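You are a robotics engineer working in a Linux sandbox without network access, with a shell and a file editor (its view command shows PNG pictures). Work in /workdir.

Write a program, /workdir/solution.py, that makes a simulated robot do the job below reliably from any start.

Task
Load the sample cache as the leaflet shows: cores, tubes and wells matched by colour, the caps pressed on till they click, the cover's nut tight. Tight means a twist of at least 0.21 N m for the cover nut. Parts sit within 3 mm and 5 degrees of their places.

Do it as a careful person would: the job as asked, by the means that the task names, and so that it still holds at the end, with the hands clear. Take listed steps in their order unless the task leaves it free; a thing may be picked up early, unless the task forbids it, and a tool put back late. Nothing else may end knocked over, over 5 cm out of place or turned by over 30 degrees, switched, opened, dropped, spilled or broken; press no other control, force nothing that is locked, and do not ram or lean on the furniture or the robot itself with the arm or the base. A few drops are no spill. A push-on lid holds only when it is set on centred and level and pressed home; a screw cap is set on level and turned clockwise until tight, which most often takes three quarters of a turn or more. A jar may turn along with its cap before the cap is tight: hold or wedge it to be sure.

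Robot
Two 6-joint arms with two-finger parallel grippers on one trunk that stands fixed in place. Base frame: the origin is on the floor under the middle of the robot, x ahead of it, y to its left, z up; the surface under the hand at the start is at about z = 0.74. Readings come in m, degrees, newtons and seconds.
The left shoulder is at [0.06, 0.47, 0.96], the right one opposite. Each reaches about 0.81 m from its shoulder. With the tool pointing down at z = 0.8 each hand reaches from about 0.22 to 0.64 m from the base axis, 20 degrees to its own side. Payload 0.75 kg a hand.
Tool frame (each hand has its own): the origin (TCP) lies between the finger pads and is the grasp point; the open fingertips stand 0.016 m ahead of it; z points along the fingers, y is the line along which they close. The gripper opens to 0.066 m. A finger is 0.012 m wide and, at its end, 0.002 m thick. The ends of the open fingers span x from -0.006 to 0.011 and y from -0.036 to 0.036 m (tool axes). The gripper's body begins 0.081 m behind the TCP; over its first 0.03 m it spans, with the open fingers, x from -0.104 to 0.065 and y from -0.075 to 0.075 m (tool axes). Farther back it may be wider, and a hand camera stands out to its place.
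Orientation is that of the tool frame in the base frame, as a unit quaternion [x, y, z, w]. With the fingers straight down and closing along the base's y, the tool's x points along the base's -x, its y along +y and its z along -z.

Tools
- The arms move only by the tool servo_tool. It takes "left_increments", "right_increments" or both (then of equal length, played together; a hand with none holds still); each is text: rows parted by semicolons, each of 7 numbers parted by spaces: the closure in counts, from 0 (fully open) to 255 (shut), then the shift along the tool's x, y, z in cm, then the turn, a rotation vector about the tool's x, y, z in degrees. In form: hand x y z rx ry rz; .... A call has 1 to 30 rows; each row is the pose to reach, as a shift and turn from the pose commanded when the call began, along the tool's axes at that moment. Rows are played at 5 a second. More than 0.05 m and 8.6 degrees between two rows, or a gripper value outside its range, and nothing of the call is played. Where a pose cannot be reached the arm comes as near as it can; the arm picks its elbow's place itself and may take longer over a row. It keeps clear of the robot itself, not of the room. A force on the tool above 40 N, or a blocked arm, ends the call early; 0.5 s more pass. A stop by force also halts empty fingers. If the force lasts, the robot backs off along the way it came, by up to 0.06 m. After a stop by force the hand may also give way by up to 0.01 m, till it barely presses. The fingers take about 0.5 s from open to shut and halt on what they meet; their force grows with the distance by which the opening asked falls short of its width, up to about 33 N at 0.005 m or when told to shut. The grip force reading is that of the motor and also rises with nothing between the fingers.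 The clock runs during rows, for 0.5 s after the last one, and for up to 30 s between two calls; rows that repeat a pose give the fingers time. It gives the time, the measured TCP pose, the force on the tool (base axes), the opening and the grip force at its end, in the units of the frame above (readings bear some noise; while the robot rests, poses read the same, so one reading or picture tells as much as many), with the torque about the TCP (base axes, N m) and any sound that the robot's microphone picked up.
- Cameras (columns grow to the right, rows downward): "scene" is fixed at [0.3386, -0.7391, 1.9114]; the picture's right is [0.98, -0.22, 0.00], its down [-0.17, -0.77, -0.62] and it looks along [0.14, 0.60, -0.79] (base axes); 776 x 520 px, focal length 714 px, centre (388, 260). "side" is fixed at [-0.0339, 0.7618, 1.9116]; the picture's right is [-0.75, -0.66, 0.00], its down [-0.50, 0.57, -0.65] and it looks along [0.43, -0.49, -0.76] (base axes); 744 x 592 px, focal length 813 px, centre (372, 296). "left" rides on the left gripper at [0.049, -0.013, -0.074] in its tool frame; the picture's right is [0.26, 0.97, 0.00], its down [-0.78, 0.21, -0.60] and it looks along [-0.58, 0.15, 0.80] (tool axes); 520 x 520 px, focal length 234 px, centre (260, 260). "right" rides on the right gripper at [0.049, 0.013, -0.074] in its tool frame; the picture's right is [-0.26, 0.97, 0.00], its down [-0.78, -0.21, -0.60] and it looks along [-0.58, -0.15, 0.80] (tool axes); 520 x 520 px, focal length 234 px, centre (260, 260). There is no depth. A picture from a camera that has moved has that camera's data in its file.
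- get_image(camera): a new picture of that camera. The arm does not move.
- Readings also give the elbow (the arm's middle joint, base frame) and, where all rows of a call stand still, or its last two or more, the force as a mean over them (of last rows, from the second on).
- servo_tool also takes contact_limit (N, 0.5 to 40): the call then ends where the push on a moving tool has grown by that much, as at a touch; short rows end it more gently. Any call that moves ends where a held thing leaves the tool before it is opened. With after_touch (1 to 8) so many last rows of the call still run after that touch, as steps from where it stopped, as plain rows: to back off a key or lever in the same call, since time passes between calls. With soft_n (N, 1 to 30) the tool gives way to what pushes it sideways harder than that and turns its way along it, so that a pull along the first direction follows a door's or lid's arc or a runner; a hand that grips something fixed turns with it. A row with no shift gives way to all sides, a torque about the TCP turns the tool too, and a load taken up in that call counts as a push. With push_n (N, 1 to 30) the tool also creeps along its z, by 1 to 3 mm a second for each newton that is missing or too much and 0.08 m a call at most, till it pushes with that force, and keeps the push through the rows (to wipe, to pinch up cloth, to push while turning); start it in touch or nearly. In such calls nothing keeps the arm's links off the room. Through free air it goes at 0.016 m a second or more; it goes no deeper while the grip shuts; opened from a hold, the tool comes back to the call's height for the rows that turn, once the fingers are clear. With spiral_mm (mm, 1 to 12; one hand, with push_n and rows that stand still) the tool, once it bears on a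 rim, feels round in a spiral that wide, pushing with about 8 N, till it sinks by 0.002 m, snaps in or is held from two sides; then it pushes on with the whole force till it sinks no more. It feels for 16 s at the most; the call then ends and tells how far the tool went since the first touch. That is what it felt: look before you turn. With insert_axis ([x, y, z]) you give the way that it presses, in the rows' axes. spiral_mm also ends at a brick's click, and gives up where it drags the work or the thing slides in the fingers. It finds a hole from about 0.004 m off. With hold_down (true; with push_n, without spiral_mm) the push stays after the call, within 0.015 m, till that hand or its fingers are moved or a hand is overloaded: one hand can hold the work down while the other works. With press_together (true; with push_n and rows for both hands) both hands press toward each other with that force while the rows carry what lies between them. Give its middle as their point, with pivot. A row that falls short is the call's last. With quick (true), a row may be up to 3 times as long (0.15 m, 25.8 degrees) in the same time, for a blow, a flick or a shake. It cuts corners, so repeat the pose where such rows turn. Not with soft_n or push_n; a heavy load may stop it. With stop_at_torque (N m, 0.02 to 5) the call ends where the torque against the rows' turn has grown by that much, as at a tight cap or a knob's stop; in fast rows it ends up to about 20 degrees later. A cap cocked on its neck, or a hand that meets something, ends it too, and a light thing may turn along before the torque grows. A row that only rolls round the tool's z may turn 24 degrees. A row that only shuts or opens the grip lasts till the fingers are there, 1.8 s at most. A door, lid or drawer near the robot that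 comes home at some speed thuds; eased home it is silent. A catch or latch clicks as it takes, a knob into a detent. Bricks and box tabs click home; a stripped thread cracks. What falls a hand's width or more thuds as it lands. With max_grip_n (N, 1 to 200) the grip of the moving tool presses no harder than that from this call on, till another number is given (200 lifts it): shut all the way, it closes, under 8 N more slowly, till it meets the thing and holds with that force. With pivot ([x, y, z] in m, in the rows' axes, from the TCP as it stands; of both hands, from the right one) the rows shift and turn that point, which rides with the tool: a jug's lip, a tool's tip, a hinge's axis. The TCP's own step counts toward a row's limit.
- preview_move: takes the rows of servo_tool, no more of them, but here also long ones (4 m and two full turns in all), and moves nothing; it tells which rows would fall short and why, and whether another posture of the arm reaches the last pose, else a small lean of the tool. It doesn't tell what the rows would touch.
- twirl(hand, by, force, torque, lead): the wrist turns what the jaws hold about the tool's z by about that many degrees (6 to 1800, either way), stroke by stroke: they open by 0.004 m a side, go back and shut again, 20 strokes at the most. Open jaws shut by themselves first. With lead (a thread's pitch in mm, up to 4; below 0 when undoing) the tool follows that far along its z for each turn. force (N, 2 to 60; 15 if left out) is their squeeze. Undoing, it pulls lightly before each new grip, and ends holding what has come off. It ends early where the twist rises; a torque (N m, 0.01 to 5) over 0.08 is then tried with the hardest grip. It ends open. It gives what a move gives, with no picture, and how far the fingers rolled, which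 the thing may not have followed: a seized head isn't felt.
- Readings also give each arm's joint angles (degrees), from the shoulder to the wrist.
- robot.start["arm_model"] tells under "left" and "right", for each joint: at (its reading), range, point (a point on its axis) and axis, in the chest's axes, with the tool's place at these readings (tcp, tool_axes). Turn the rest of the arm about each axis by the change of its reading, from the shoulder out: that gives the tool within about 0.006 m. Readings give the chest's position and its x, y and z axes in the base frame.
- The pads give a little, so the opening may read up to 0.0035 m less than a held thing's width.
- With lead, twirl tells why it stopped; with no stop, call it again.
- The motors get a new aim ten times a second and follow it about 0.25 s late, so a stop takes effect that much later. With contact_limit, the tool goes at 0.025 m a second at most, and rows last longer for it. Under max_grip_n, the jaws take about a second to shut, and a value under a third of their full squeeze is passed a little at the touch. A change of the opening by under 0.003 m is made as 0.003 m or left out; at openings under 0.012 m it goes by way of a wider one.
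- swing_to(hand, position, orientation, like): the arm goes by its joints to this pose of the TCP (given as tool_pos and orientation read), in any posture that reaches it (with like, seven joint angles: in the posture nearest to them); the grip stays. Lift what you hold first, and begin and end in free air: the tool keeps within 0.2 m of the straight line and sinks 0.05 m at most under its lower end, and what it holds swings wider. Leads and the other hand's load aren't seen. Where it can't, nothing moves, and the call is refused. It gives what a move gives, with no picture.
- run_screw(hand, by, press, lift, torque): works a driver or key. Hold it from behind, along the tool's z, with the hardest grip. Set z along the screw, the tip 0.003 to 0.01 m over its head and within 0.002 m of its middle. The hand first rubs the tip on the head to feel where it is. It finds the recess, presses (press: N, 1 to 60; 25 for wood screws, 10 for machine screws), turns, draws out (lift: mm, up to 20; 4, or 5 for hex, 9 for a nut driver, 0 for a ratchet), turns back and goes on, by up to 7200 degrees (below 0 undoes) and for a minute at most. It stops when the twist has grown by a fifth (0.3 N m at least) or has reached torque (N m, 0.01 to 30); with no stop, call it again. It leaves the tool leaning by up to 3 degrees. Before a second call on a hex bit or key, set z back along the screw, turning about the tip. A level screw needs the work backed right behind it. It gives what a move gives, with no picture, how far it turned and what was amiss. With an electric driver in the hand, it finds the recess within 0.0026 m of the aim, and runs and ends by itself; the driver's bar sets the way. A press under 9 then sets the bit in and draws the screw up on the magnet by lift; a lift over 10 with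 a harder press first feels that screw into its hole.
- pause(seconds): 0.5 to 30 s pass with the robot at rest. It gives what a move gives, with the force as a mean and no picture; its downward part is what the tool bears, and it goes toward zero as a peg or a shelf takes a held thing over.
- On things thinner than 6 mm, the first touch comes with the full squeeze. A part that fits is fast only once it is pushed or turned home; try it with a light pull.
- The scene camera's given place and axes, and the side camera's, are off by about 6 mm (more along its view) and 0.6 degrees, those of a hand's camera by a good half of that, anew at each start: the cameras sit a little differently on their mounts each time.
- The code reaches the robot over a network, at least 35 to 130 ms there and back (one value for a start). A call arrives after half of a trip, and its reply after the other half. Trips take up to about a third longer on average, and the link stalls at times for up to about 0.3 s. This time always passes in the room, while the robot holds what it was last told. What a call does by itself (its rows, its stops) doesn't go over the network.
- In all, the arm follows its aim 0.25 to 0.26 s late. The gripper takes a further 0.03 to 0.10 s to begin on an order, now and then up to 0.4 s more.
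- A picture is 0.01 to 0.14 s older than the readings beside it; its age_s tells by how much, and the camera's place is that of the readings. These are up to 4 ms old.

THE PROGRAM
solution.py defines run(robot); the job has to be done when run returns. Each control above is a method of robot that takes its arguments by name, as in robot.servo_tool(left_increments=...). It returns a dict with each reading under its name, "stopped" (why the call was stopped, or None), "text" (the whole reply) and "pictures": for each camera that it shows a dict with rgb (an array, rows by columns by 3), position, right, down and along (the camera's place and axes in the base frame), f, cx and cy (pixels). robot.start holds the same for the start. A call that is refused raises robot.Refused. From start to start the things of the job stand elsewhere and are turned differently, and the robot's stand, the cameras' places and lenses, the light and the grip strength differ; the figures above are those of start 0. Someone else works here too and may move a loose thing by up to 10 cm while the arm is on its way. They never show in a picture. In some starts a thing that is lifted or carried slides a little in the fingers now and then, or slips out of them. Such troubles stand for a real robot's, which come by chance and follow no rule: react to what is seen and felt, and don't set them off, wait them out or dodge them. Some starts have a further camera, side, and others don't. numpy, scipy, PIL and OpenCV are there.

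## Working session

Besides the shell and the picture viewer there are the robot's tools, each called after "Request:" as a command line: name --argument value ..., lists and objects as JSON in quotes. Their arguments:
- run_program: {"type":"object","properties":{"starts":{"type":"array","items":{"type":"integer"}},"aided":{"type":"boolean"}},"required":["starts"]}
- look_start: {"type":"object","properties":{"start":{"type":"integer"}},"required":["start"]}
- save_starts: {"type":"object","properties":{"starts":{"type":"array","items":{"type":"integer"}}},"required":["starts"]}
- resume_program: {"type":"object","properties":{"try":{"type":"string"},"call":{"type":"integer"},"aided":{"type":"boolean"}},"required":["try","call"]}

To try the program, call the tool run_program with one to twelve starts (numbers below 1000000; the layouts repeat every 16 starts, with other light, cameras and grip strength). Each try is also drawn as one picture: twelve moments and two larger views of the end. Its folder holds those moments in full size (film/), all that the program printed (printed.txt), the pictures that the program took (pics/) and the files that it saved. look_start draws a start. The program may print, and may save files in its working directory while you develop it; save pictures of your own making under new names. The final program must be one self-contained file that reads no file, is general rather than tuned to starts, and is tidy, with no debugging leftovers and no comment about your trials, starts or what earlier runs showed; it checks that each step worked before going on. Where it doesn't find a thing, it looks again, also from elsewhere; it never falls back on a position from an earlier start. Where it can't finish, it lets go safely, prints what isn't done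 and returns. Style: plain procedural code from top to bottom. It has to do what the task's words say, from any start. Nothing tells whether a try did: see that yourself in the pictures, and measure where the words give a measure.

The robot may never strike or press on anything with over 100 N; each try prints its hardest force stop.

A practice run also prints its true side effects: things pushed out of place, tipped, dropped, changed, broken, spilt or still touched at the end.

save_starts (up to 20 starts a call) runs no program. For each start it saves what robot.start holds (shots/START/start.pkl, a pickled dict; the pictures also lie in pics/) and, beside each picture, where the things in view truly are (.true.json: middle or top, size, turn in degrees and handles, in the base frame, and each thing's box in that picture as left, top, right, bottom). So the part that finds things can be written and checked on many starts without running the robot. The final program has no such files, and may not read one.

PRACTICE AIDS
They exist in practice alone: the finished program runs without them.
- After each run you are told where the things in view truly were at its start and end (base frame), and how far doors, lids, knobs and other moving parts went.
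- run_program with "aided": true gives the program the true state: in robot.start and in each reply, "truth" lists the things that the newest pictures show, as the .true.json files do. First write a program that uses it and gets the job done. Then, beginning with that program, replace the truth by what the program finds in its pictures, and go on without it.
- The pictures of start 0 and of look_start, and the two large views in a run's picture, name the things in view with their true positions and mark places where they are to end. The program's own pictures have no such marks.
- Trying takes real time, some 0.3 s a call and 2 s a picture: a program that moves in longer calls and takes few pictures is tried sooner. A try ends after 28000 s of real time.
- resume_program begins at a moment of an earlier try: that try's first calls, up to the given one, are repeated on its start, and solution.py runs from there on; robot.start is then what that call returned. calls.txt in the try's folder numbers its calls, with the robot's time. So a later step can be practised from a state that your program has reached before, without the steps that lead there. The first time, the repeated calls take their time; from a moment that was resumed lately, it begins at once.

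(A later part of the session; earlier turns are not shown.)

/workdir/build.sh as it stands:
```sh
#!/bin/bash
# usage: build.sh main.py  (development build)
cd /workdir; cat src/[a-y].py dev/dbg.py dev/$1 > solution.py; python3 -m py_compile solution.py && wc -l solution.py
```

View /workdir/v/a.png

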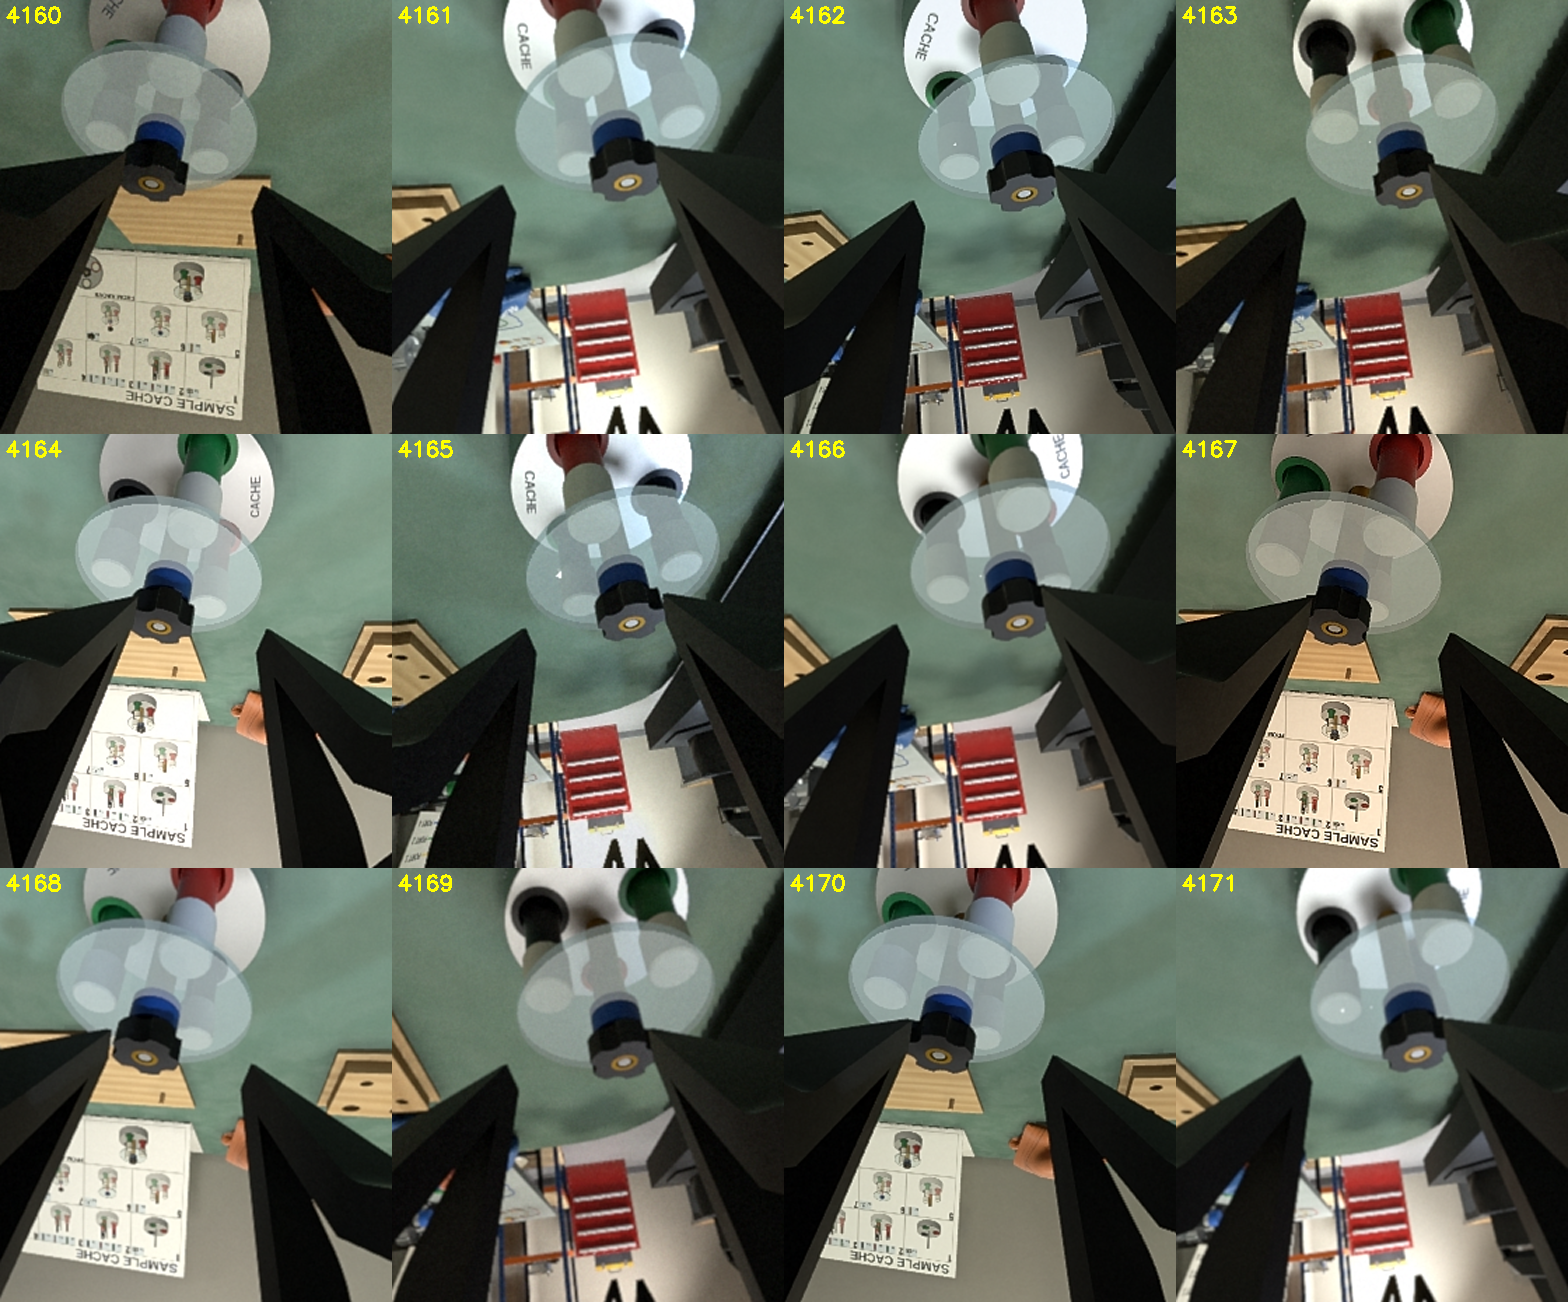

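View /workdir/runs/015_start4160/film.png

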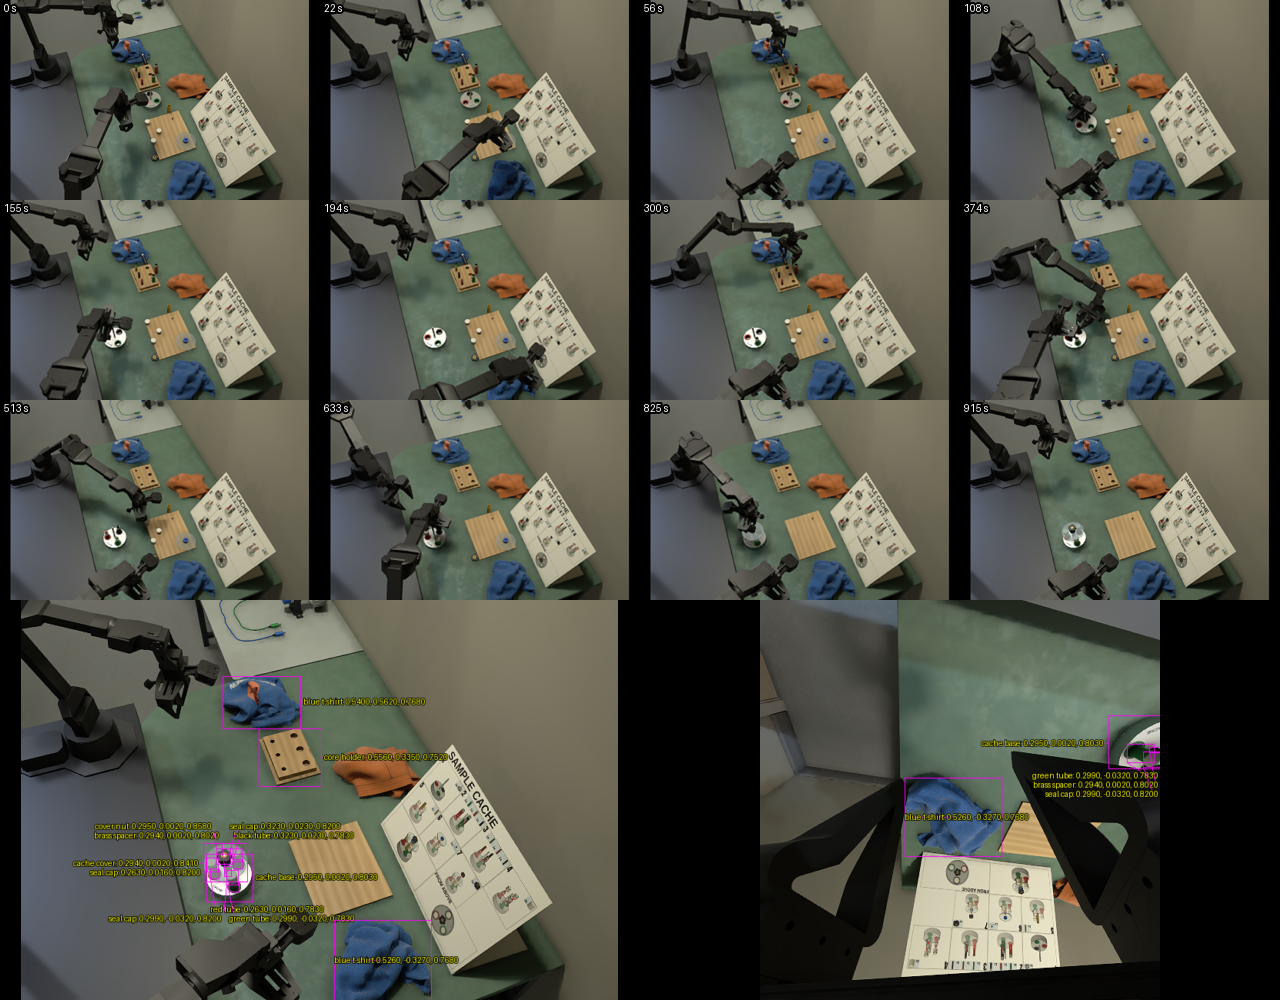

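```bash
cd /workdir && cat > dev/sheet.py <<'E'
import sys,glob,cv2,numpy as np,os
r=sys.argv[1]; a,b=int(sys.argv[2]),int(sys.argv[3]); s=int(sys.argv[4]) if len(sys.argv)>4 else 200; cols=1600//s
fs=sorted(glob.glob('/workdir/runs/'+r+'/pics/*.png'),key=lambda f:int(os.path.basename(f).split('_')[0]))
T=[]
for f in fs:
    n=int(os.path.basename(f).split('_')[0])
    if a<=n<=b and ('left' in f or 'right' in f):
        im=cv2.resize(cv2.imread(f)[20:420,60:460],(s,s),interpolation=cv2.INTER_AREA); cv2.putText(im,os.path.basename(f)[:-4],(3,14),0,0.45,(0,255,255),1); T.append(im)
while len(T)%cols: T.append(0*T[0])
cv2.imwrite('/workdir/v/'+(sys.argv[5] if len(sys.argv)>5 else 'a')+'.png',np.vstack([np.hstack(T[i:i+cols]) for i in range(0,len(T),cols)])); print(len(T))
E
cat > dev/seq.py <<'E'
import sys,glob,os
for r in sorted(glob.glob('/workdir/runs/'+sys.argv[1]+'*')):
    fs=sorted(glob.glob(r+'/pics/*.png'),key=lambda f:int(os.path.basename(f).split('_')[0]))
    s=''.join(os.path.basename(f).split('_')[1][0].upper() for f in fs if 'left' in f or 'right' in f)
    print(r[-9:],len(s),'surveys',s.count('R'*9+'L'*9),s)
E
python3 dev/seq.py 015; python3 dev/sheet.py 015_start4160 330 480 260
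```

```text
start4160 133 surveys 2 LRRRRRRRRRRRLLLLLLLLLLLLLLLLLLLRRRRRRRRRRRRRRRRRLLLLLLLLLLLLLRLRLLLRLRLLLRRLRLLLRLRLLLRLRLLLRLRLLLRLRRRRLRLRRRLRLLLLRLRRRRLRLRRRLRLLL
start4161 137 surveys 2 LRRRRRRRRRRRLLLLLLLLLLLLLLLLLLLRRRRRRRRRRRRRRRRRLLLLLLLLLLLLLRLRLLLRLRLLLRLRLLLRLRLLLRLRLLLRLRRRRLRLRRRLRLRLRRRLRLRRRLRLRRRLRLRRRLRLLRLRR
start4162 199 surveys 4 LRRRRRRRRRRRLLLLLLLLLLLLLLLLLLLRRRRRRRRRRRRRRRRRLLLLLLLLLLLLLRLRLLLRLRLLLLLLRLRLRLRLLRRRRRRRRRRLLLLLLLLLLLLRRRRRRRRRRLLLLLLLLLLRRRLRLLLLRLRLLLRLRLLLRLRRRRLRLRRRLRLRRRRRRRRRRRRRLRLRRRLRLRRRLRLRRRLRLRR
start4163 141 surveys 2 LRRRRRRRRRRRLLLLLLLLLLLLLLLLLLLRRRRRRRRRRRRRRRRRLLLLLLLLLLLLLRLRLLLRLRLLLRLRLLLRLRLLLRLRLLLRLRRRRLRLRLRRRLRLLLLLLLLLLLLRLRRRLRLRRRLRLRRRLRLRR
start4164 134 surveys 2 LRRRRRRRRRRRLLLLLLLLLLLLLLLLLLLRRRRRRRRRRRRRRRRRLLLLLLLLLLLLLRLRLLLRLRLLLRLRLLLRLRLLLRLRLLLRLRRRRLRLRRRLRLRRRLRLRRLRLLRLRRRLRLRRRLRLLL
start4165 154 surveys 3 LRRRRRRRRRRRLLLLLLLLLLLLLLLLLLLRRRRRRRRRRRRRRRRRLLLLLLLLLLLLLRLRLLLRLRLLLRRLRLLLRLRLLLRLRLLLRLRRRRRRRRRRRRRLLLLLLLLLLRRRLRLRRRLRLRRRLRLLLRLRRRRLRLRRRLRLRR
start4166 144 surveys 2 LRRRRRRRRRRRLLLLLLLLLLLLLLLLLLLRRRRRRRRRRRRRRRRRLLLLLLLLLLLLLRLRLLLRLRLLLLLLRRLRLLLRLRLLLRLRLLLRLRRRRLRLLLLLLLRLRRRRRRRLRLRRRLRLRRRLRLRRRLRLRRRR
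start4167 133 surveys 2 LRRRRRRRRRRRLLLLLLLLLLLLLLLLLLLRRRRRRRRRRRRRRRRRLLLLLLLLLLLLLRLRLLLRLRLLLRLRLLLRLRLLLRLRLLLRLRRRRLRLRRRLRLRLRRRLRLRRLRLRRRLRLRRRLRLLL
start4168 168 surveys 3 LRRRRRRRRRRRLLLLLLLLLLLLLLLLLLLRRRRRRRRRRRRRRRRRLLLLLLLLLLLLLRLRLLLRLRLLLRLRLLLLRLRLLLRLRLLLRLRRRRLRLRRRLRLRRRRRRRRLRLRRRLLRRLLRLRRRRRRRRRRRRLLLLLLLLLLRRRLRLRRRLRLLRLLL
start4169 135 surveys 2 LRRRRRRRRRRRLLLLLLLLLLRRLLLLLLLRRRRRRRRRRRRRRRRRLLLLLLLLLLLLLRLRLLLRLRLLLLRRLRLLLRLRLLLRLRLLLRLRRRRLRLRRRLRLRRRLRLRRRLRLRRRLRLRRRLRLRRR
start4170 190 surveys 4 LRRRRRRRRRRRLLLLLLLLLLLLLLLLLLLRRRRRRRRRRRRRRRRRLLLLLLLLLLLLRRRRRRRRRRLLLLLLLLLLLLLRLRLLLRLRLLRRRRRRRRRRLLLLLLLLLLLLLLLLRRLRLLLRLRLLLRLRLLLRLRRRRLRLRRRLRLLLLLLLRLRRRRLRLRRRLRLRRRLRLRLRRLRLLL
start4171 161 surveys 3 LRRRRRRRRRRRLLLLLLLLLLLLLLLLLLLRRRRRRRRRRRRRRRRRLLLLLLLLLLLLLRLRLLLLLLRLRLLLRRLRLLLRLRLLLRLRLLLRLRRRRLRLRRRLRLRRRRRRRRRRRRLLLLLLLLLLRRRLRLRRRLRRLRLRRRLRLRRRLRLRR
30
```

View /workdir/v/a.png

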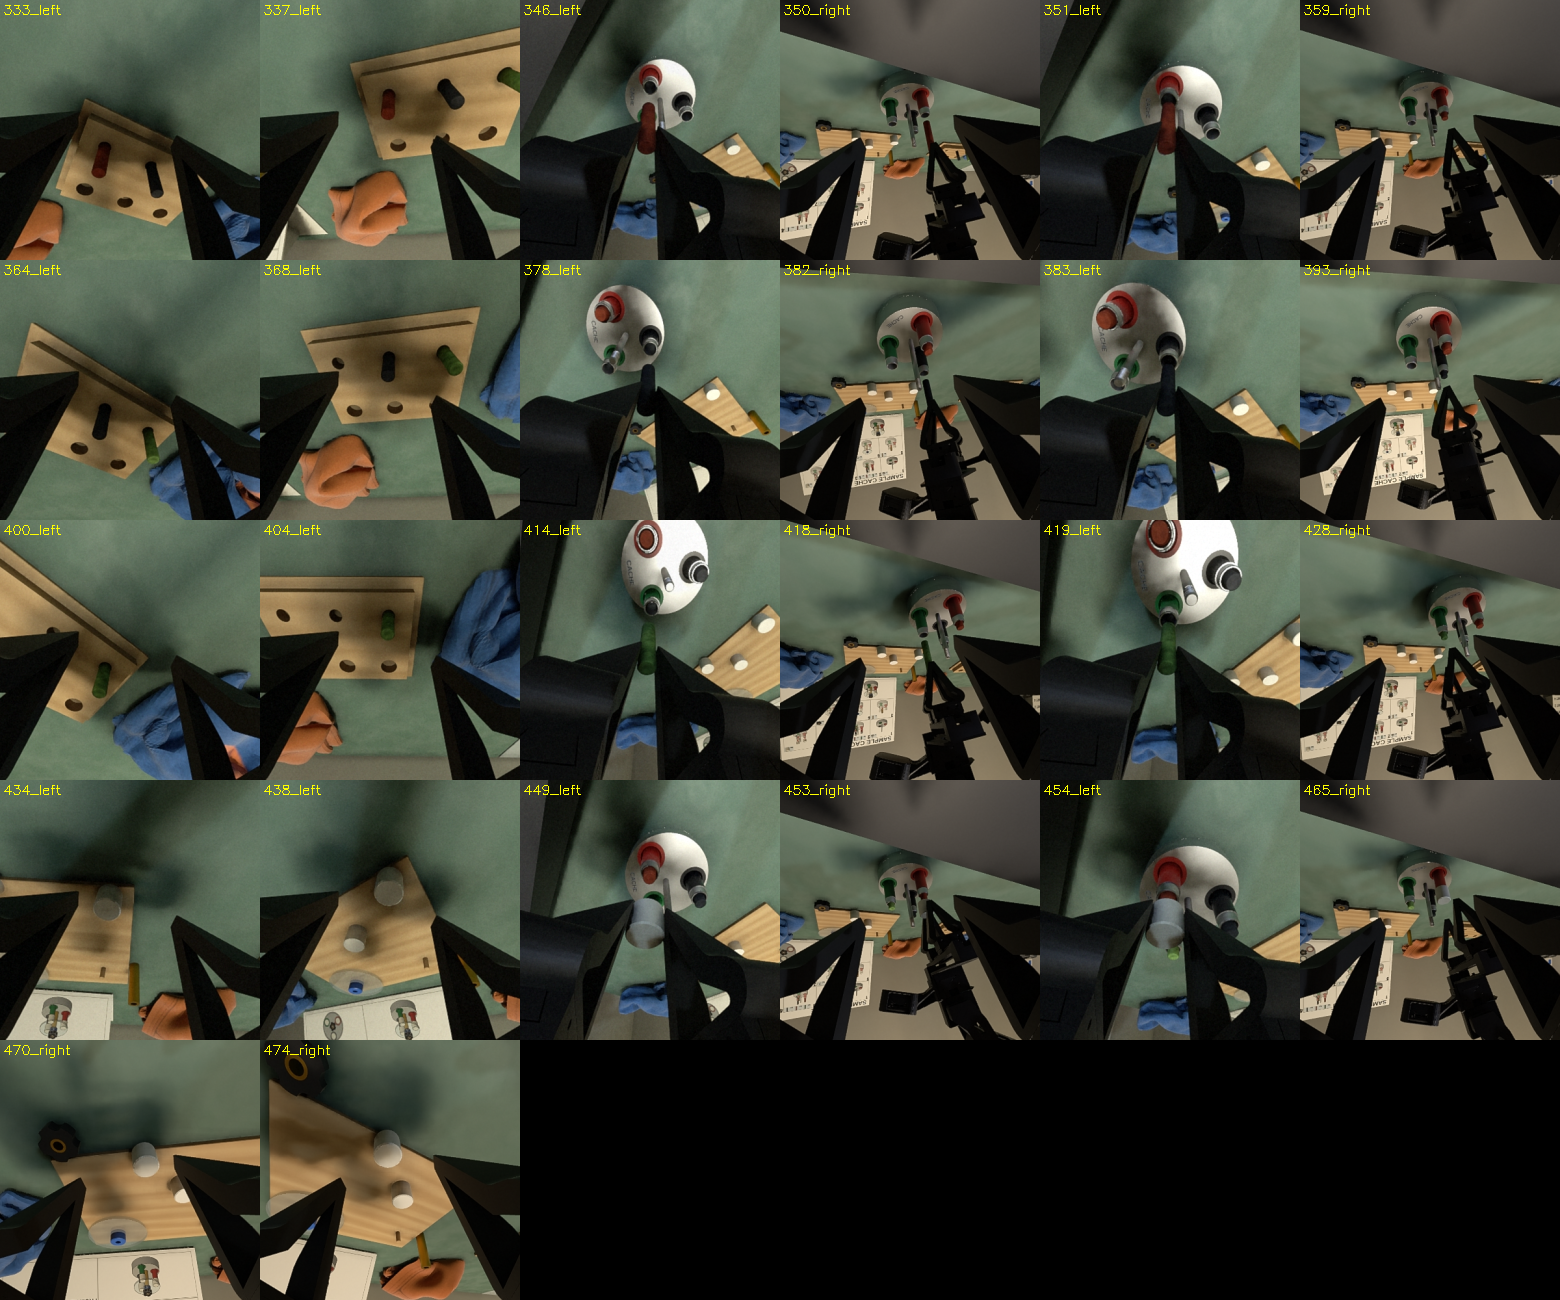

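```bash
cd /workdir && cat > dev/extra.py <<'E'
import sys,glob,os,re,cv2,numpy as np
rows=[]
for r in sorted(glob.glob('/workdir/runs/'+sys.argv[1]+'*')):
    fs=sorted([f for f in glob.glob(r+'/pics/*.png') if 'left' in f or 'right' in f],key=lambda f:int(os.path.basename(f).split('_')[0]))
    s=''.join(os.path.basename(f).split('_')[1][0].upper() for f in fs)
    for m in re.finditer('R'*10+'L'*10,s):
        if m.start()>50:
            T=[]
            for f in fs[m.start()-8:m.start()]:
                im=cv2.resize(cv2.imread(f)[20:420,60:460],(200,200),interpolation=cv2.INTER_AREA); cv2.putText(im,r.split('start')[1]+' '+os.path.basename(f)[:-4],(3,14),0,0.45,(0,255,255),1); T.append(im)
            rows.append(np.hstack(T)); print(r,os.path.basename(fs[m.start()]))
cv2.imwrite('/workdir/v/a.png',np.vstack(rows))
E
python3 dev/extra.py 015
```

```text
/workdir/runs/015_start4162 372_right.png
/workdir/runs/015_start4162 457_right.png
/workdir/runs/015_start4165 436_right.png
/workdir/runs/015_start4168 652_right.png
/workdir/runs/015_start4170 239_right.png
/workdir/runs/015_start4170 395_right.png
/workdir/runs/015_start4171 540_right.png
```

View /workdir/v/a.png

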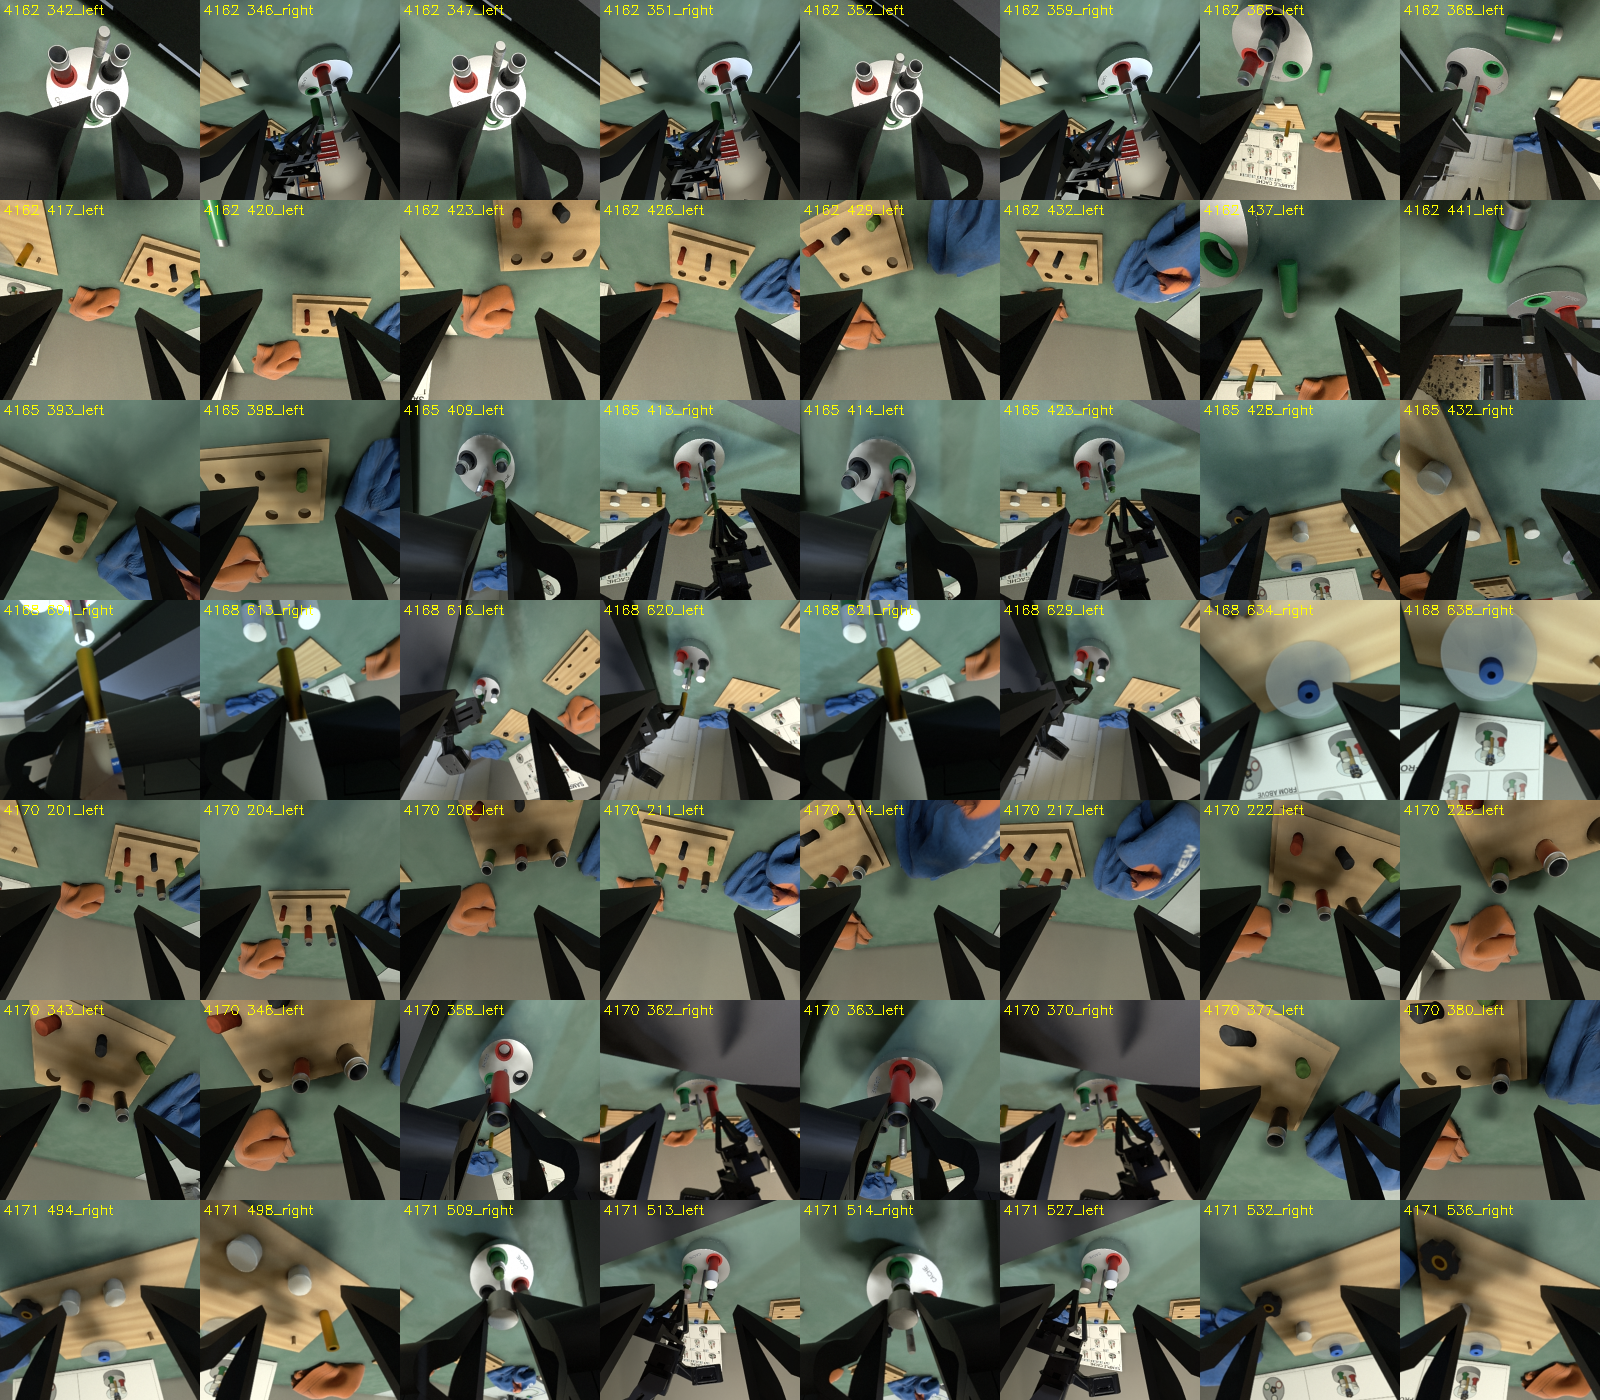

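```bash
cd /workdir && python3 dev/sheet.py 015_start4162 300 368 400 a; sed -n 300,345p runs/015_start4162/calls.txt | tr '\n' '|'; ls runs/015_start4162/pics | tr '\n' ' ' | grep -o "3[0-6][0-9]_[a-z]*.png" | tr '\n' ' '
```

```text
16
300 424.9 s get_image|301 427.2 s servo_tool|302 429.2 s swing_to|303 430.2 s servo_tool|304 430.3 s get_image|305 430.5 s get_image|306 432.4 s servo_tool|307 433.4 s swing_to|308 434.4 s servo_tool|309 434.5 s get_image|310 434.6 s get_image|311 436.6 s servo_tool|312 437.6 s swing_to|313 438.6 s servo_tool|314 438.7 s get_image|315 438.8 s get_image|316 441.2 s servo_tool|317 442.8 s servo_tool|318 444.2 s servo_tool|319 445.5 s servo_tool|320 447.1 s servo_tool|321 448.3 s servo_tool|322 448.4 s get_image|323 450.7 s swing_to|324 452.8 s servo_tool|325 455.1 s swing_to|326 456.9 s servo_tool|327 457.1 s get_image|328 460.3 s swing_to|329 461.3 s servo_tool|330 461.4 s get_image|331 463.5 s swing_to|332 464.9 s swing_to|333 465.9 s servo_tool|334 466.0 s get_image|335 467.8 s swing_to|336 468.9 s servo_tool|337 469.0 s get_image|338 470.1 s swing_to|339 471.1 s servo_tool|340 471.2 s get_image|341 472.9 s swing_to|342 473.9 s servo_tool|343 474.0 s get_image|344 475.9 s swing_to|345 476.9 s servo_tool|307_left.png 318_left.png 322_left.png 336_left.png 341_right.png 342_left.png 346_right.png 347_left.png 351_right.png 352_left.png 359_right.png 365_left.png 368_left.png 
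```

View /workdir/v/a.png

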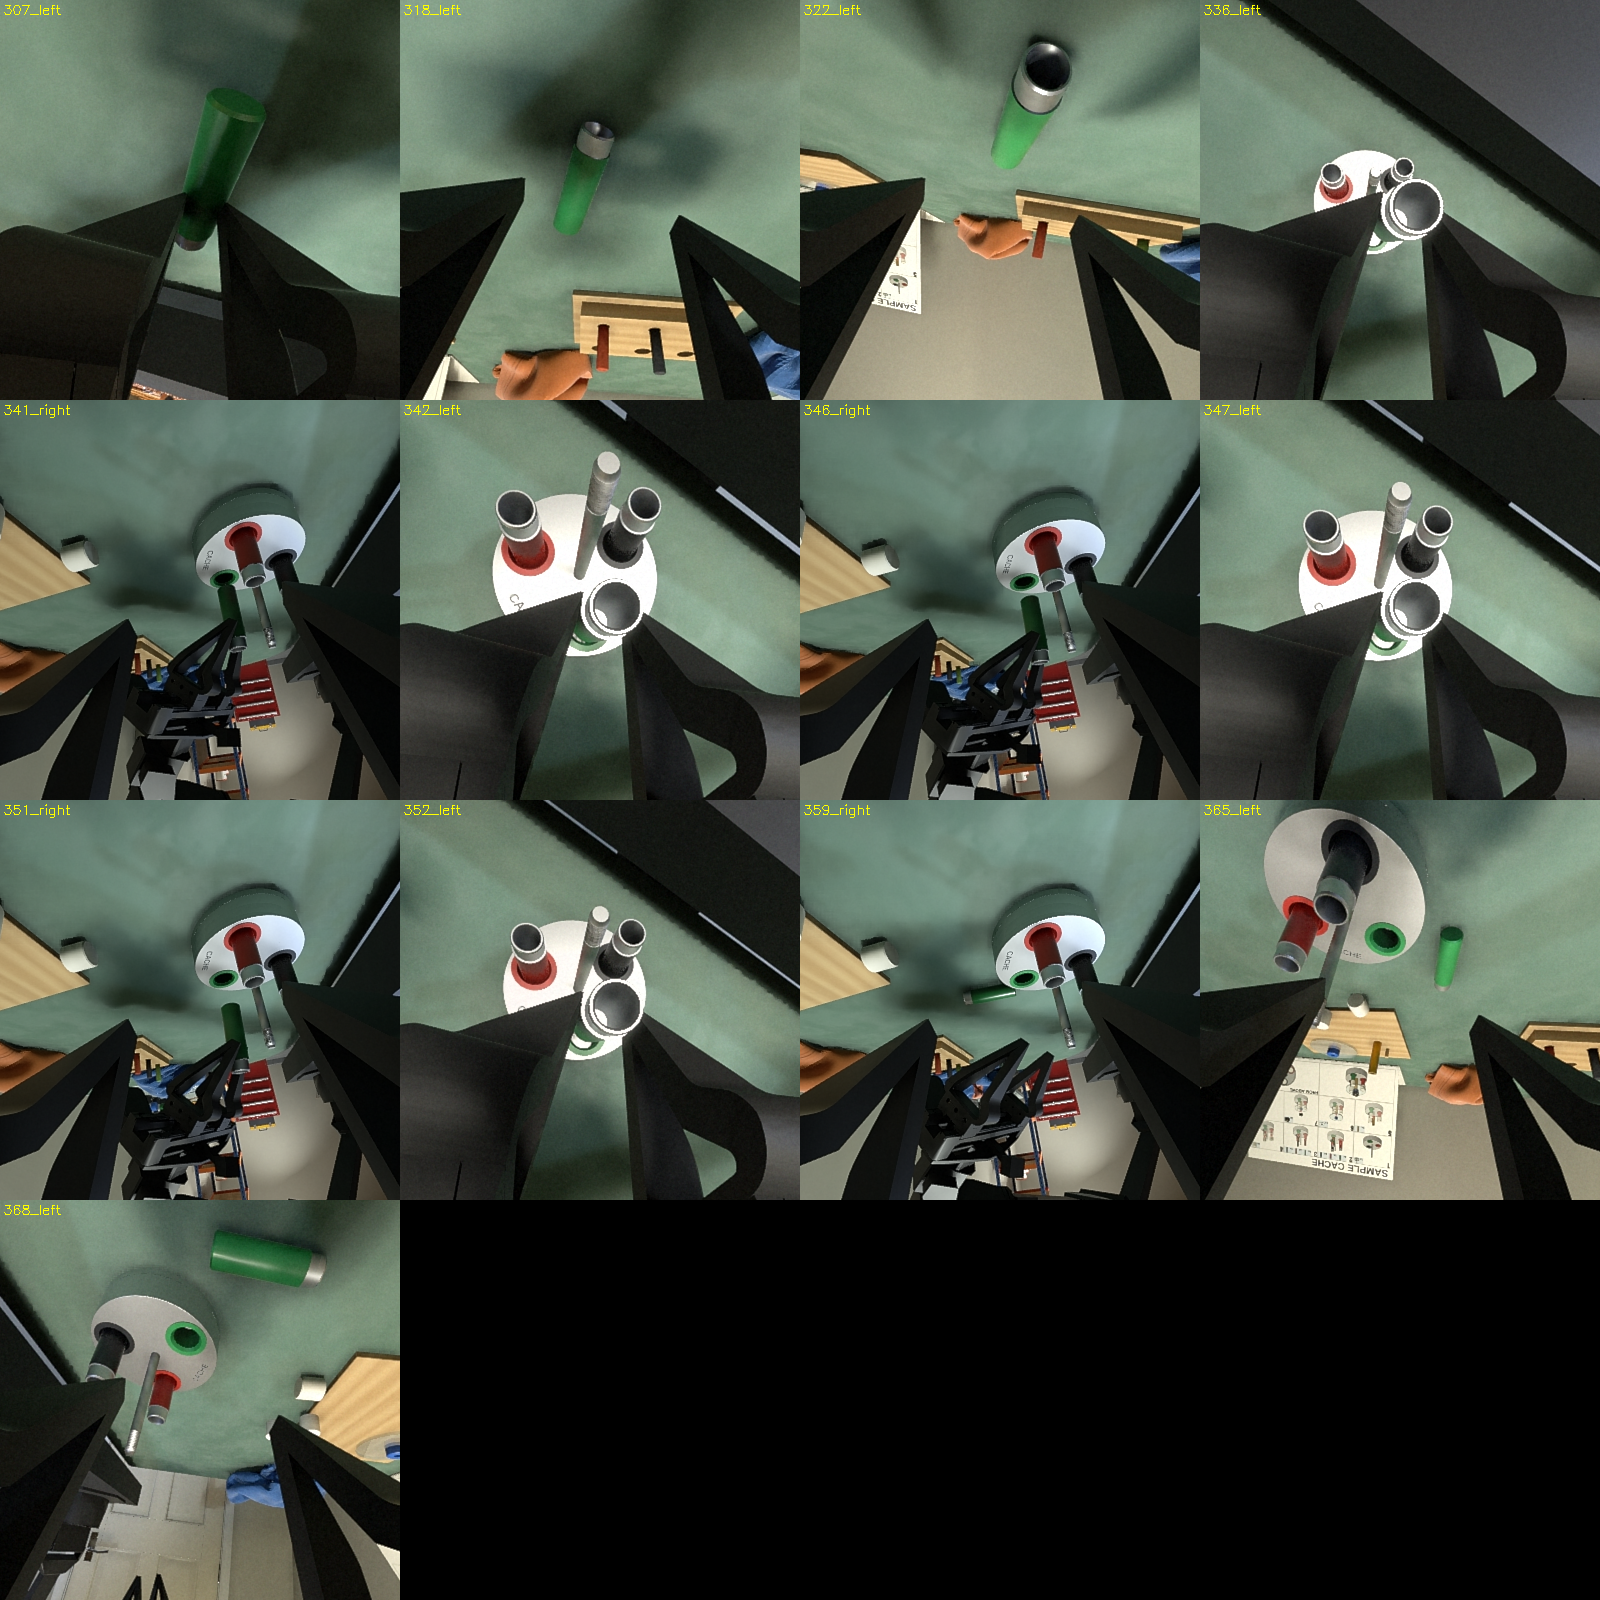

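```bash
cd /workdir && cp solution.py dev/final_015.py && cat dev/resume.txt 2>/dev/null; cat dev/dbg.py; cat dev/lib2.py; cat dev/sum.sh; ./build.sh m4.py
```

```text
/workdir/runs/011_start23/ck/444.pkl

# ======== development harness
import pickle, time, traceback
np.set_printoptions(precision=2, suppress=True, linewidth=200)
LOG = []
OUT = open('out.txt', 'w')
def say(*a):
    print(*a, file=OUT, flush=True)
class Spy:
    def __init__(s, robot):
        s.robot = robot; s.start = robot.start; s.Refused = robot.Refused; s.n = 0; s.t0 = time.time()
    def __getattr__(s, name):
        def call(**kw):
            r = getattr(s.robot, name)(**kw); s.n += 1
            q = {k: v for k, v in r.items() if k != 'pictures'}
            q['pictures'] = {c: {k: v for k, v in P.items() if k != 'rgb'} for c, P in r.get('pictures', {}).items()}
            LOG.append((s.n, name, kw, q, {h: {k: (v.copy() if isinstance(v, np.ndarray) else v) for k, v in arm[h].items() if k in ('q', 'aim', 'error', 'opening', 'closure')} for h in HANDS}))
            if r.get('stopped'): say('  !', s.n, name, r['stopped'][:200])
            extra = [l for l in r['text'].split('\n') if l and not l.startswith(('time', 'left_', 'right_', 'chest', 'left joints', 'right joints', 'stop'))]
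            if extra and name != 'get_image': say('  >', s.n, name, extra)
            return r
        return call
def true(name):
    r = link['robot'].get_image(camera='scene')
    return [t for t in r['truth'] if t['name'] == name]
def checkpoint():
    import os
    os.makedirs('ck',exist_ok=True)
    pickle.dump((arm,parts,base_places,sightings,{k:v for k,v in room.items() if k!='views'},{k:v for k,v in link.items() if k!='robot'}),open('ck/%d.pkl'%link['robot'].n,'wb'))
def restore():
    if link['robot'].start['time']<1: return False
    f=open('/workdir/dev/resume.txt').read().strip(); a,p,b,s,r,l=pickle.load(open(f,'rb'))
    for h in HANDS: arm[h].update(a[h])
    parts[:]=p; base_places[:]=b; sightings[:]=s; room.update(r); link.update(l); link['robot'].n=int(f.split('/')[-1][:-4]); return True
def run(robot):
    link['robot'] = Spy(robot); note(robot.start)
    try:
        main()
    except Exception:
        say(traceback.format_exc()); print(traceback.format_exc()[-600:])
    finally:
        pickle.dump((LOG, {h: arm[h]['error'] for h in HANDS}, base_places, link.get('keep')), open('log.pkl', 'wb'))
        say('calls', link['robot'].n, 'real', round(time.time() - link['robot'].t0))
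exec(open('/workdir/dev/lib.py').read())
def loadck(d,n=None):
    f=sorted(glob.glob(f'runs/{d}/ck/*.pkl'),key=lambda f:int(f.split('/')[-1][:-4]))[-1] if n is None else f'runs/{d}/ck/{n}.pkl'
    a,p,b,s,r,l=pickle.load(open(f,'rb'))
    for h in HANDS: arm[h].update(a[h])
    parts[:]=p; base_places[:]=b; room.update(r); sightings[:]=s; link.update(l)
def resid(s):
    v=aim_view(s); p,A=v['eye']+v['axes']@s['p'],v['axes']@s['turn']; x,y,yaw=base_places[s['place']]
    return (p-[x,y,TABLE_Z])/MM,turn_vector(A@about_z(-yaw))/DEG,sighting_error(s)[0]
def views_of(d,a,b):
    keep=[dict(arm[h]) for h in HANDS],base_places[:]
    L,err,bp,_=loadlog(d); files={c:sorted(glob.glob(f'/workdir/runs/{d}/pics/*_{c}.png'),key=lambda f:int(f.split('/')[-1].split('_')[0]))[1:] for c in HANDS}; out=[]
    for n,name,kw,r,st in L:
        for c,P in r['pictures'].items():
            if c in HANDS:
                fn=files[c].pop(0)
                if a<=n<=b:
                    for h in HANDS: arm[h].update(q=st[h]['q'],opening=st[h]['opening'])
                    v=make_view(c,dict(P,rgb=cv2.imread(fn)[...,::-1].copy())); v.update(n=n,arms=st,truth=r.get('truth')); out.append(v)
    return out
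def setarms(v):
    for h in HANDS: arm[h].update(q=v['arms'][h]['q'],opening=v['arms'][h]['opening'])
def draw(v,shape,p,A,im=None,col=(0,255,255)):
    im=bgr(v) if im is None else im
    P=p+outline(shape,(v['eye']-p)@A,.003)[0]@A.T
    for u in project(v,P): cv2.circle(im,tuple(np.rint(u).astype(int)),0,col,1)
    return im
#!/bin/bash
# usage: sum.sh RUNPREFIX
for d in /workdir/runs/$1*; do echo "#### $(basename $d)"; grep -E "^stock|  ! |  > |BLOCKED|LOST|NO PLAN|ASIDE|twist|down\?|RESULT|Error|^calls|NOTE" $d/out.txt | grep -v "heard: snap'\]" | grep -v "torque grew" | sed -e 's/np.float64//g' -e 's/truth \[[^]]*\] tilt//' | cut -c1-${2:-210}; grep "^== " $d/out.txt | awk '{printf "%s%s%s ", ($4=="room"?substr($3,1,1) $2 ":":""), ($4=="room"?"":substr($4,1,1)), ($4=="base"?"|":"")} END{print ""}'; done
1844 solution.py
```

Request:
run_program --starts '[4162,4168,4170]' --aided true

```text
start 4162: the program ran to its end; ended at 1045 s after 752 calls; force stops 0; side effects: none; picture: runs/016_start4162/film.png
truly, at the start (base frame, m): cache base middle [0.538, 0.102, 0.803], turned 98.0 degrees; black tube middle [0.636, 0.318, 0.775], turned 102.0 degrees; black basalt core middle [0.518, 0.278, 0.777], turned 92.0 degrees; red tube middle [0.584, 0.281, 0.783], turned 92.0 degrees; red sandstone core middle [0.52, 0.223, 0.777], turned 92.0 degrees; green tube middle [0.659, 0.236, 0.75], turned -91.0 degrees; green olivine core middle [0.516, 0.333, 0.777], turned 92.0 degrees; brass spacer middle [0.585, -0.046, 0.778], turned 105.0 degrees; cache cover middle [0.632, -0.15, 0.756], turned -143.0 degrees; seal cap middle [0.451, -0.045, 0.752], turned 87.0 degrees; seal cap middle [0.482, -0.109, 0.76], turned -31.0 degrees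; seal cap middle [0.449, -0.147, 0.752], turned 122.0 degrees; cover nut middle [0.524, -0.184, 0.756], turned 66.0 degrees; cap board middle [0.573, -0.108, 0.753], turned -87.0 degrees; core holder middle [0.551, 0.28, 0.752], turned -88.0 degrees; blue t-shirt middle [0.526, -0.377, 0.768], its own corners (two of the hem, then the upper outer ends) [[0.548, -0.295, 0.742], [0.625, -0.46, 0.749], [0.503, -0.434, 0.741], [0.509, -0.35, 0.741]], the middle of its top edge [0.506, -0.442, 0.743], 20% lying open
truly, at the end (base frame, m): cache base middle [0.302, 0.003, 0.803], turned 56.0 degrees; black tube middle [0.273, 0.023, 0.783], turned 43.0 degrees; black basalt core middle [0.273, 0.023, 0.799], turned 33.0 degrees; red tube middle [0.299, -0.032, 0.783], turned 21.0 degrees; red sandstone core middle [0.299, -0.031, 0.799], turned 31.0 degrees; green tube middle [0.333, 0.018, 0.783], turned 126.0 degrees; green olivine core middle [0.333, 0.018, 0.799], turned -4.0 degrees; brass spacer middle [0.302, 0.003, 0.802], turned 149.0 degrees; cache cover middle [0.302, 0.004, 0.841], turned -117.0 degrees; seal cap middle [0.273, 0.023, 0.82], turned -57.0 degrees; seal cap middle [0.333, 0.018, 0.82], turned -37.0 degrees; seal cap middle [0.299, -0.032, 0.82], turned 119.0 degrees; cover nut middle [0.302, 0.003, 0.858], turned -58.0 degrees; blue t-shirt middle [0.526, -0.377, 0.768], its own corners (two of the hem, then the upper outer ends) [[0.548, -0.295, 0.742], [0.625, -0.46, 0.749], [0.503, -0.434, 0.741], [0.509, -0.35, 0.741]], the middle of its top edge [0.506, -0.442, 0.743], 20% lying open; core holder middle [0.549, 0.28, 0.752], turned -88.0 degrees; blue t-shirt middle [0.539, 0.511, 0.769], its own corners (two of the hem, then the upper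 outer ends) [[0.641, 0.463, 0.742], [0.543, 0.574, 0.741], [0.543, 0.553, 0.76], [0.576, 0.431, 0.741]], the middle of its top edge [0.472, 0.533, 0.745], 21% lying open
RESULT 0.36

start 4168: the program ran to its end; ended at 908 s after 673 calls; force stops 0; side effects: none; picture: runs/016_start4168/film.png
truly, at the start (base frame, m): cache base middle [0.604, 0.066, 0.803], turned -89.0 degrees; black tube middle [0.584, 0.283, 0.783], turned 91.0 degrees; black basalt core middle [0.519, 0.227, 0.777], turned 91.0 degrees; red tube middle [0.632, 0.208, 0.775], turned 4.0 degrees; red sandstone core middle [0.519, 0.172, 0.777], turned 91.0 degrees; green tube middle [0.585, 0.173, 0.783], turned 91.0 degrees; green olivine core middle [0.518, 0.282, 0.777], turned 91.0 degrees; brass spacer middle [0.488, -0.008, 0.747], turned -168.0 degrees; cache cover middle [0.639, -0.195, 0.756], turned 168.0 degrees; seal cap middle [0.513, -0.084, 0.76], turned -55.0 degrees; seal cap middle [0.508, -0.147, 0.76], turned 89.0 degrees; seal cap middle [0.434, -0.161, 0.752], turned -100.0 degrees; cover nut middle [0.539, -0.215, 0.756], turned -57.0 degrees; core holder middle [0.552, 0.227, 0.752], turned -89.0 degrees; cap board middle [0.558, -0.155, 0.753], turned -90.0 degrees
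truly, at the end (base frame, m): cache base middle [0.313, 0.007, 0.803], turned -67.0 degrees; black tube middle [0.345, 0.021, 0.783], turned -12.0 degrees; black basalt core middle [0.346, 0.021, 0.799], turned 105.0 degrees; red tube middle [0.285, 0.028, 0.783], turned -32.0 degrees; red sandstone core middle [0.285, 0.027, 0.799], turned 51.0 degrees; green tube middle [0.309, -0.028, 0.783], turned 24.0 degrees; green olivine core middle [0.31, -0.028, 0.799], turned 53.0 degrees; brass spacer middle [0.313, 0.007, 0.802], turned -171.0 degrees; cache cover middle [0.313, 0.007, 0.841], turned -167.0 degrees; seal cap middle [0.285, 0.028, 0.82], turned -89.0 degrees; seal cap middle [0.309, -0.028, 0.82], turned 88.0 degrees; seal cap middle [0.345, 0.021, 0.82], turned 70.0 degrees; cover nut middle [0.313, 0.007, 0.858], turned 52.0 degrees; blue t-shirt middle [0.526, -0.427, 0.768], its own corners (two of the hem, then the upper outer ends) [[0.548, -0.345, 0.742], [0.625, -0.51, 0.749], [0.502, -0.484, 0.741], [0.509, -0.4, 0.741]], the middle of its top edge [0.506, -0.492, 0.743], 20% lying open; blue t-shirt middle [0.54, 0.46, 0.769], its own corners (two of the hem, then the upper outer ends) [[0.642, 0.412, 0.742], [0.543, 0.524, 0.741], [0.543, 0.503, 0.76], [0.576, 0.381, 0.741]], the middle of its top edge [0.472, 0.483, 0.745], 21% lying open; core holder middle [0.55, 0.228, 0.752], turned -89.0 degrees
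RESULT 0.39

start 4170: the program ran to its end; ended at 993 s after 770 calls; force stops 0; side effects: none; picture: runs/016_start4170/film.png
truly, at the start (base frame, m): cache base middle [0.582, 0.044, 0.803], turned -93.0 degrees; black tube middle [0.569, 0.292, 0.783], turned 96.0 degrees; black basalt core middle [0.509, 0.23, 0.777], turned 96.0 degrees; red tube middle [0.575, 0.237, 0.783], turned 96.0 degrees; red sandstone core middle [0.515, 0.175, 0.777], turned 96.0 degrees; green tube middle [0.581, 0.182, 0.783], turned 96.0 degrees; green olivine core middle [0.503, 0.284, 0.777], turned 96.0 degrees; brass spacer middle [0.449, -0.204, 0.77], turned -49.0 degrees; cache cover middle [0.631, -0.21, 0.756], turned -157.0 degrees; seal cap middle [0.477, -0.017, 0.752], turned -1.0 degrees; seal cap middle [0.549, -0.105, 0.76], turned 10.0 degrees; seal cap middle [0.485, -0.125, 0.76], turned 136.0 degrees; cover nut middle [0.452, -0.269, 0.75], turned -91.0 degrees; core holder middle [0.542, 0.233, 0.752], turned -84.0 degrees; cap board middle [0.558, -0.155, 0.753], turned -90.0 degrees; blue t-shirt middle [0.54, 0.46, 0.769], its own corners (two of the hem, then the upper outer ends) [[0.642, 0.412, 0.742], [0.543, 0.524, 0.741], [0.543, 0.503, 0.76], [0.576, 0.381, 0.741]], the middle of its top edge [0.472, 0.483, 0.745], 21% lying open
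truly, at the end (base frame, m): cache base middle [0.313, 0.013, 0.803], turned -102.0 degrees; black tube middle [0.348, 0.006, 0.783], turned 91.0 degrees; black basalt core middle [0.347, 0.006, 0.799], turned 69.0 degrees; red tube middle [0.302, 0.046, 0.783], turned 27.0 degrees; red sandstone core middle [0.302, 0.046, 0.799], turned 57.0 degrees; green tube middle [0.29, -0.013, 0.783], turned -7.0 degrees; green olivine core middle [0.291, -0.013, 0.799], turned 20.0 degrees; brass spacer middle [0.314, 0.013, 0.802], turned -94.0 degrees; cache cover middle [0.314, 0.013, 0.841], turned -122.0 degrees; seal cap middle [0.348, 0.006, 0.82], turned -114.0 degrees; seal cap middle [0.29, -0.013, 0.82], turned 17.0 degrees; seal cap middle [0.302, 0.046, 0.82], turned -167.0 degrees; cover nut middle [0.313, 0.013, 0.858], turned 113.0 degrees; blue t-shirt middle [0.526, -0.427, 0.768], its own corners (two of the hem, then the upper outer ends) [[0.548, -0.345, 0.742], [0.625, -0.51, 0.749], [0.502, -0.484, 0.741], [0.509, -0.4, 0.741]], the middle of its top edge [0.506, -0.492, 0.743], 20% lying open; blue t-shirt middle [0.54, 0.46, 0.769], its own corners (two of the hem, then the upper outer ends) [[0.642, 0.412, 0.742], [0.543, 0.524, 0.741], [0.543, 0.503, 0.76], [0.576, 0.381, 0.741]], the middle of its top edge [0.472, 0.483, 0.745], 21% lying open; core holder middle [0.542, 0.233, 0.752], turned -84.0 degrees
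RESULT 0.41
```

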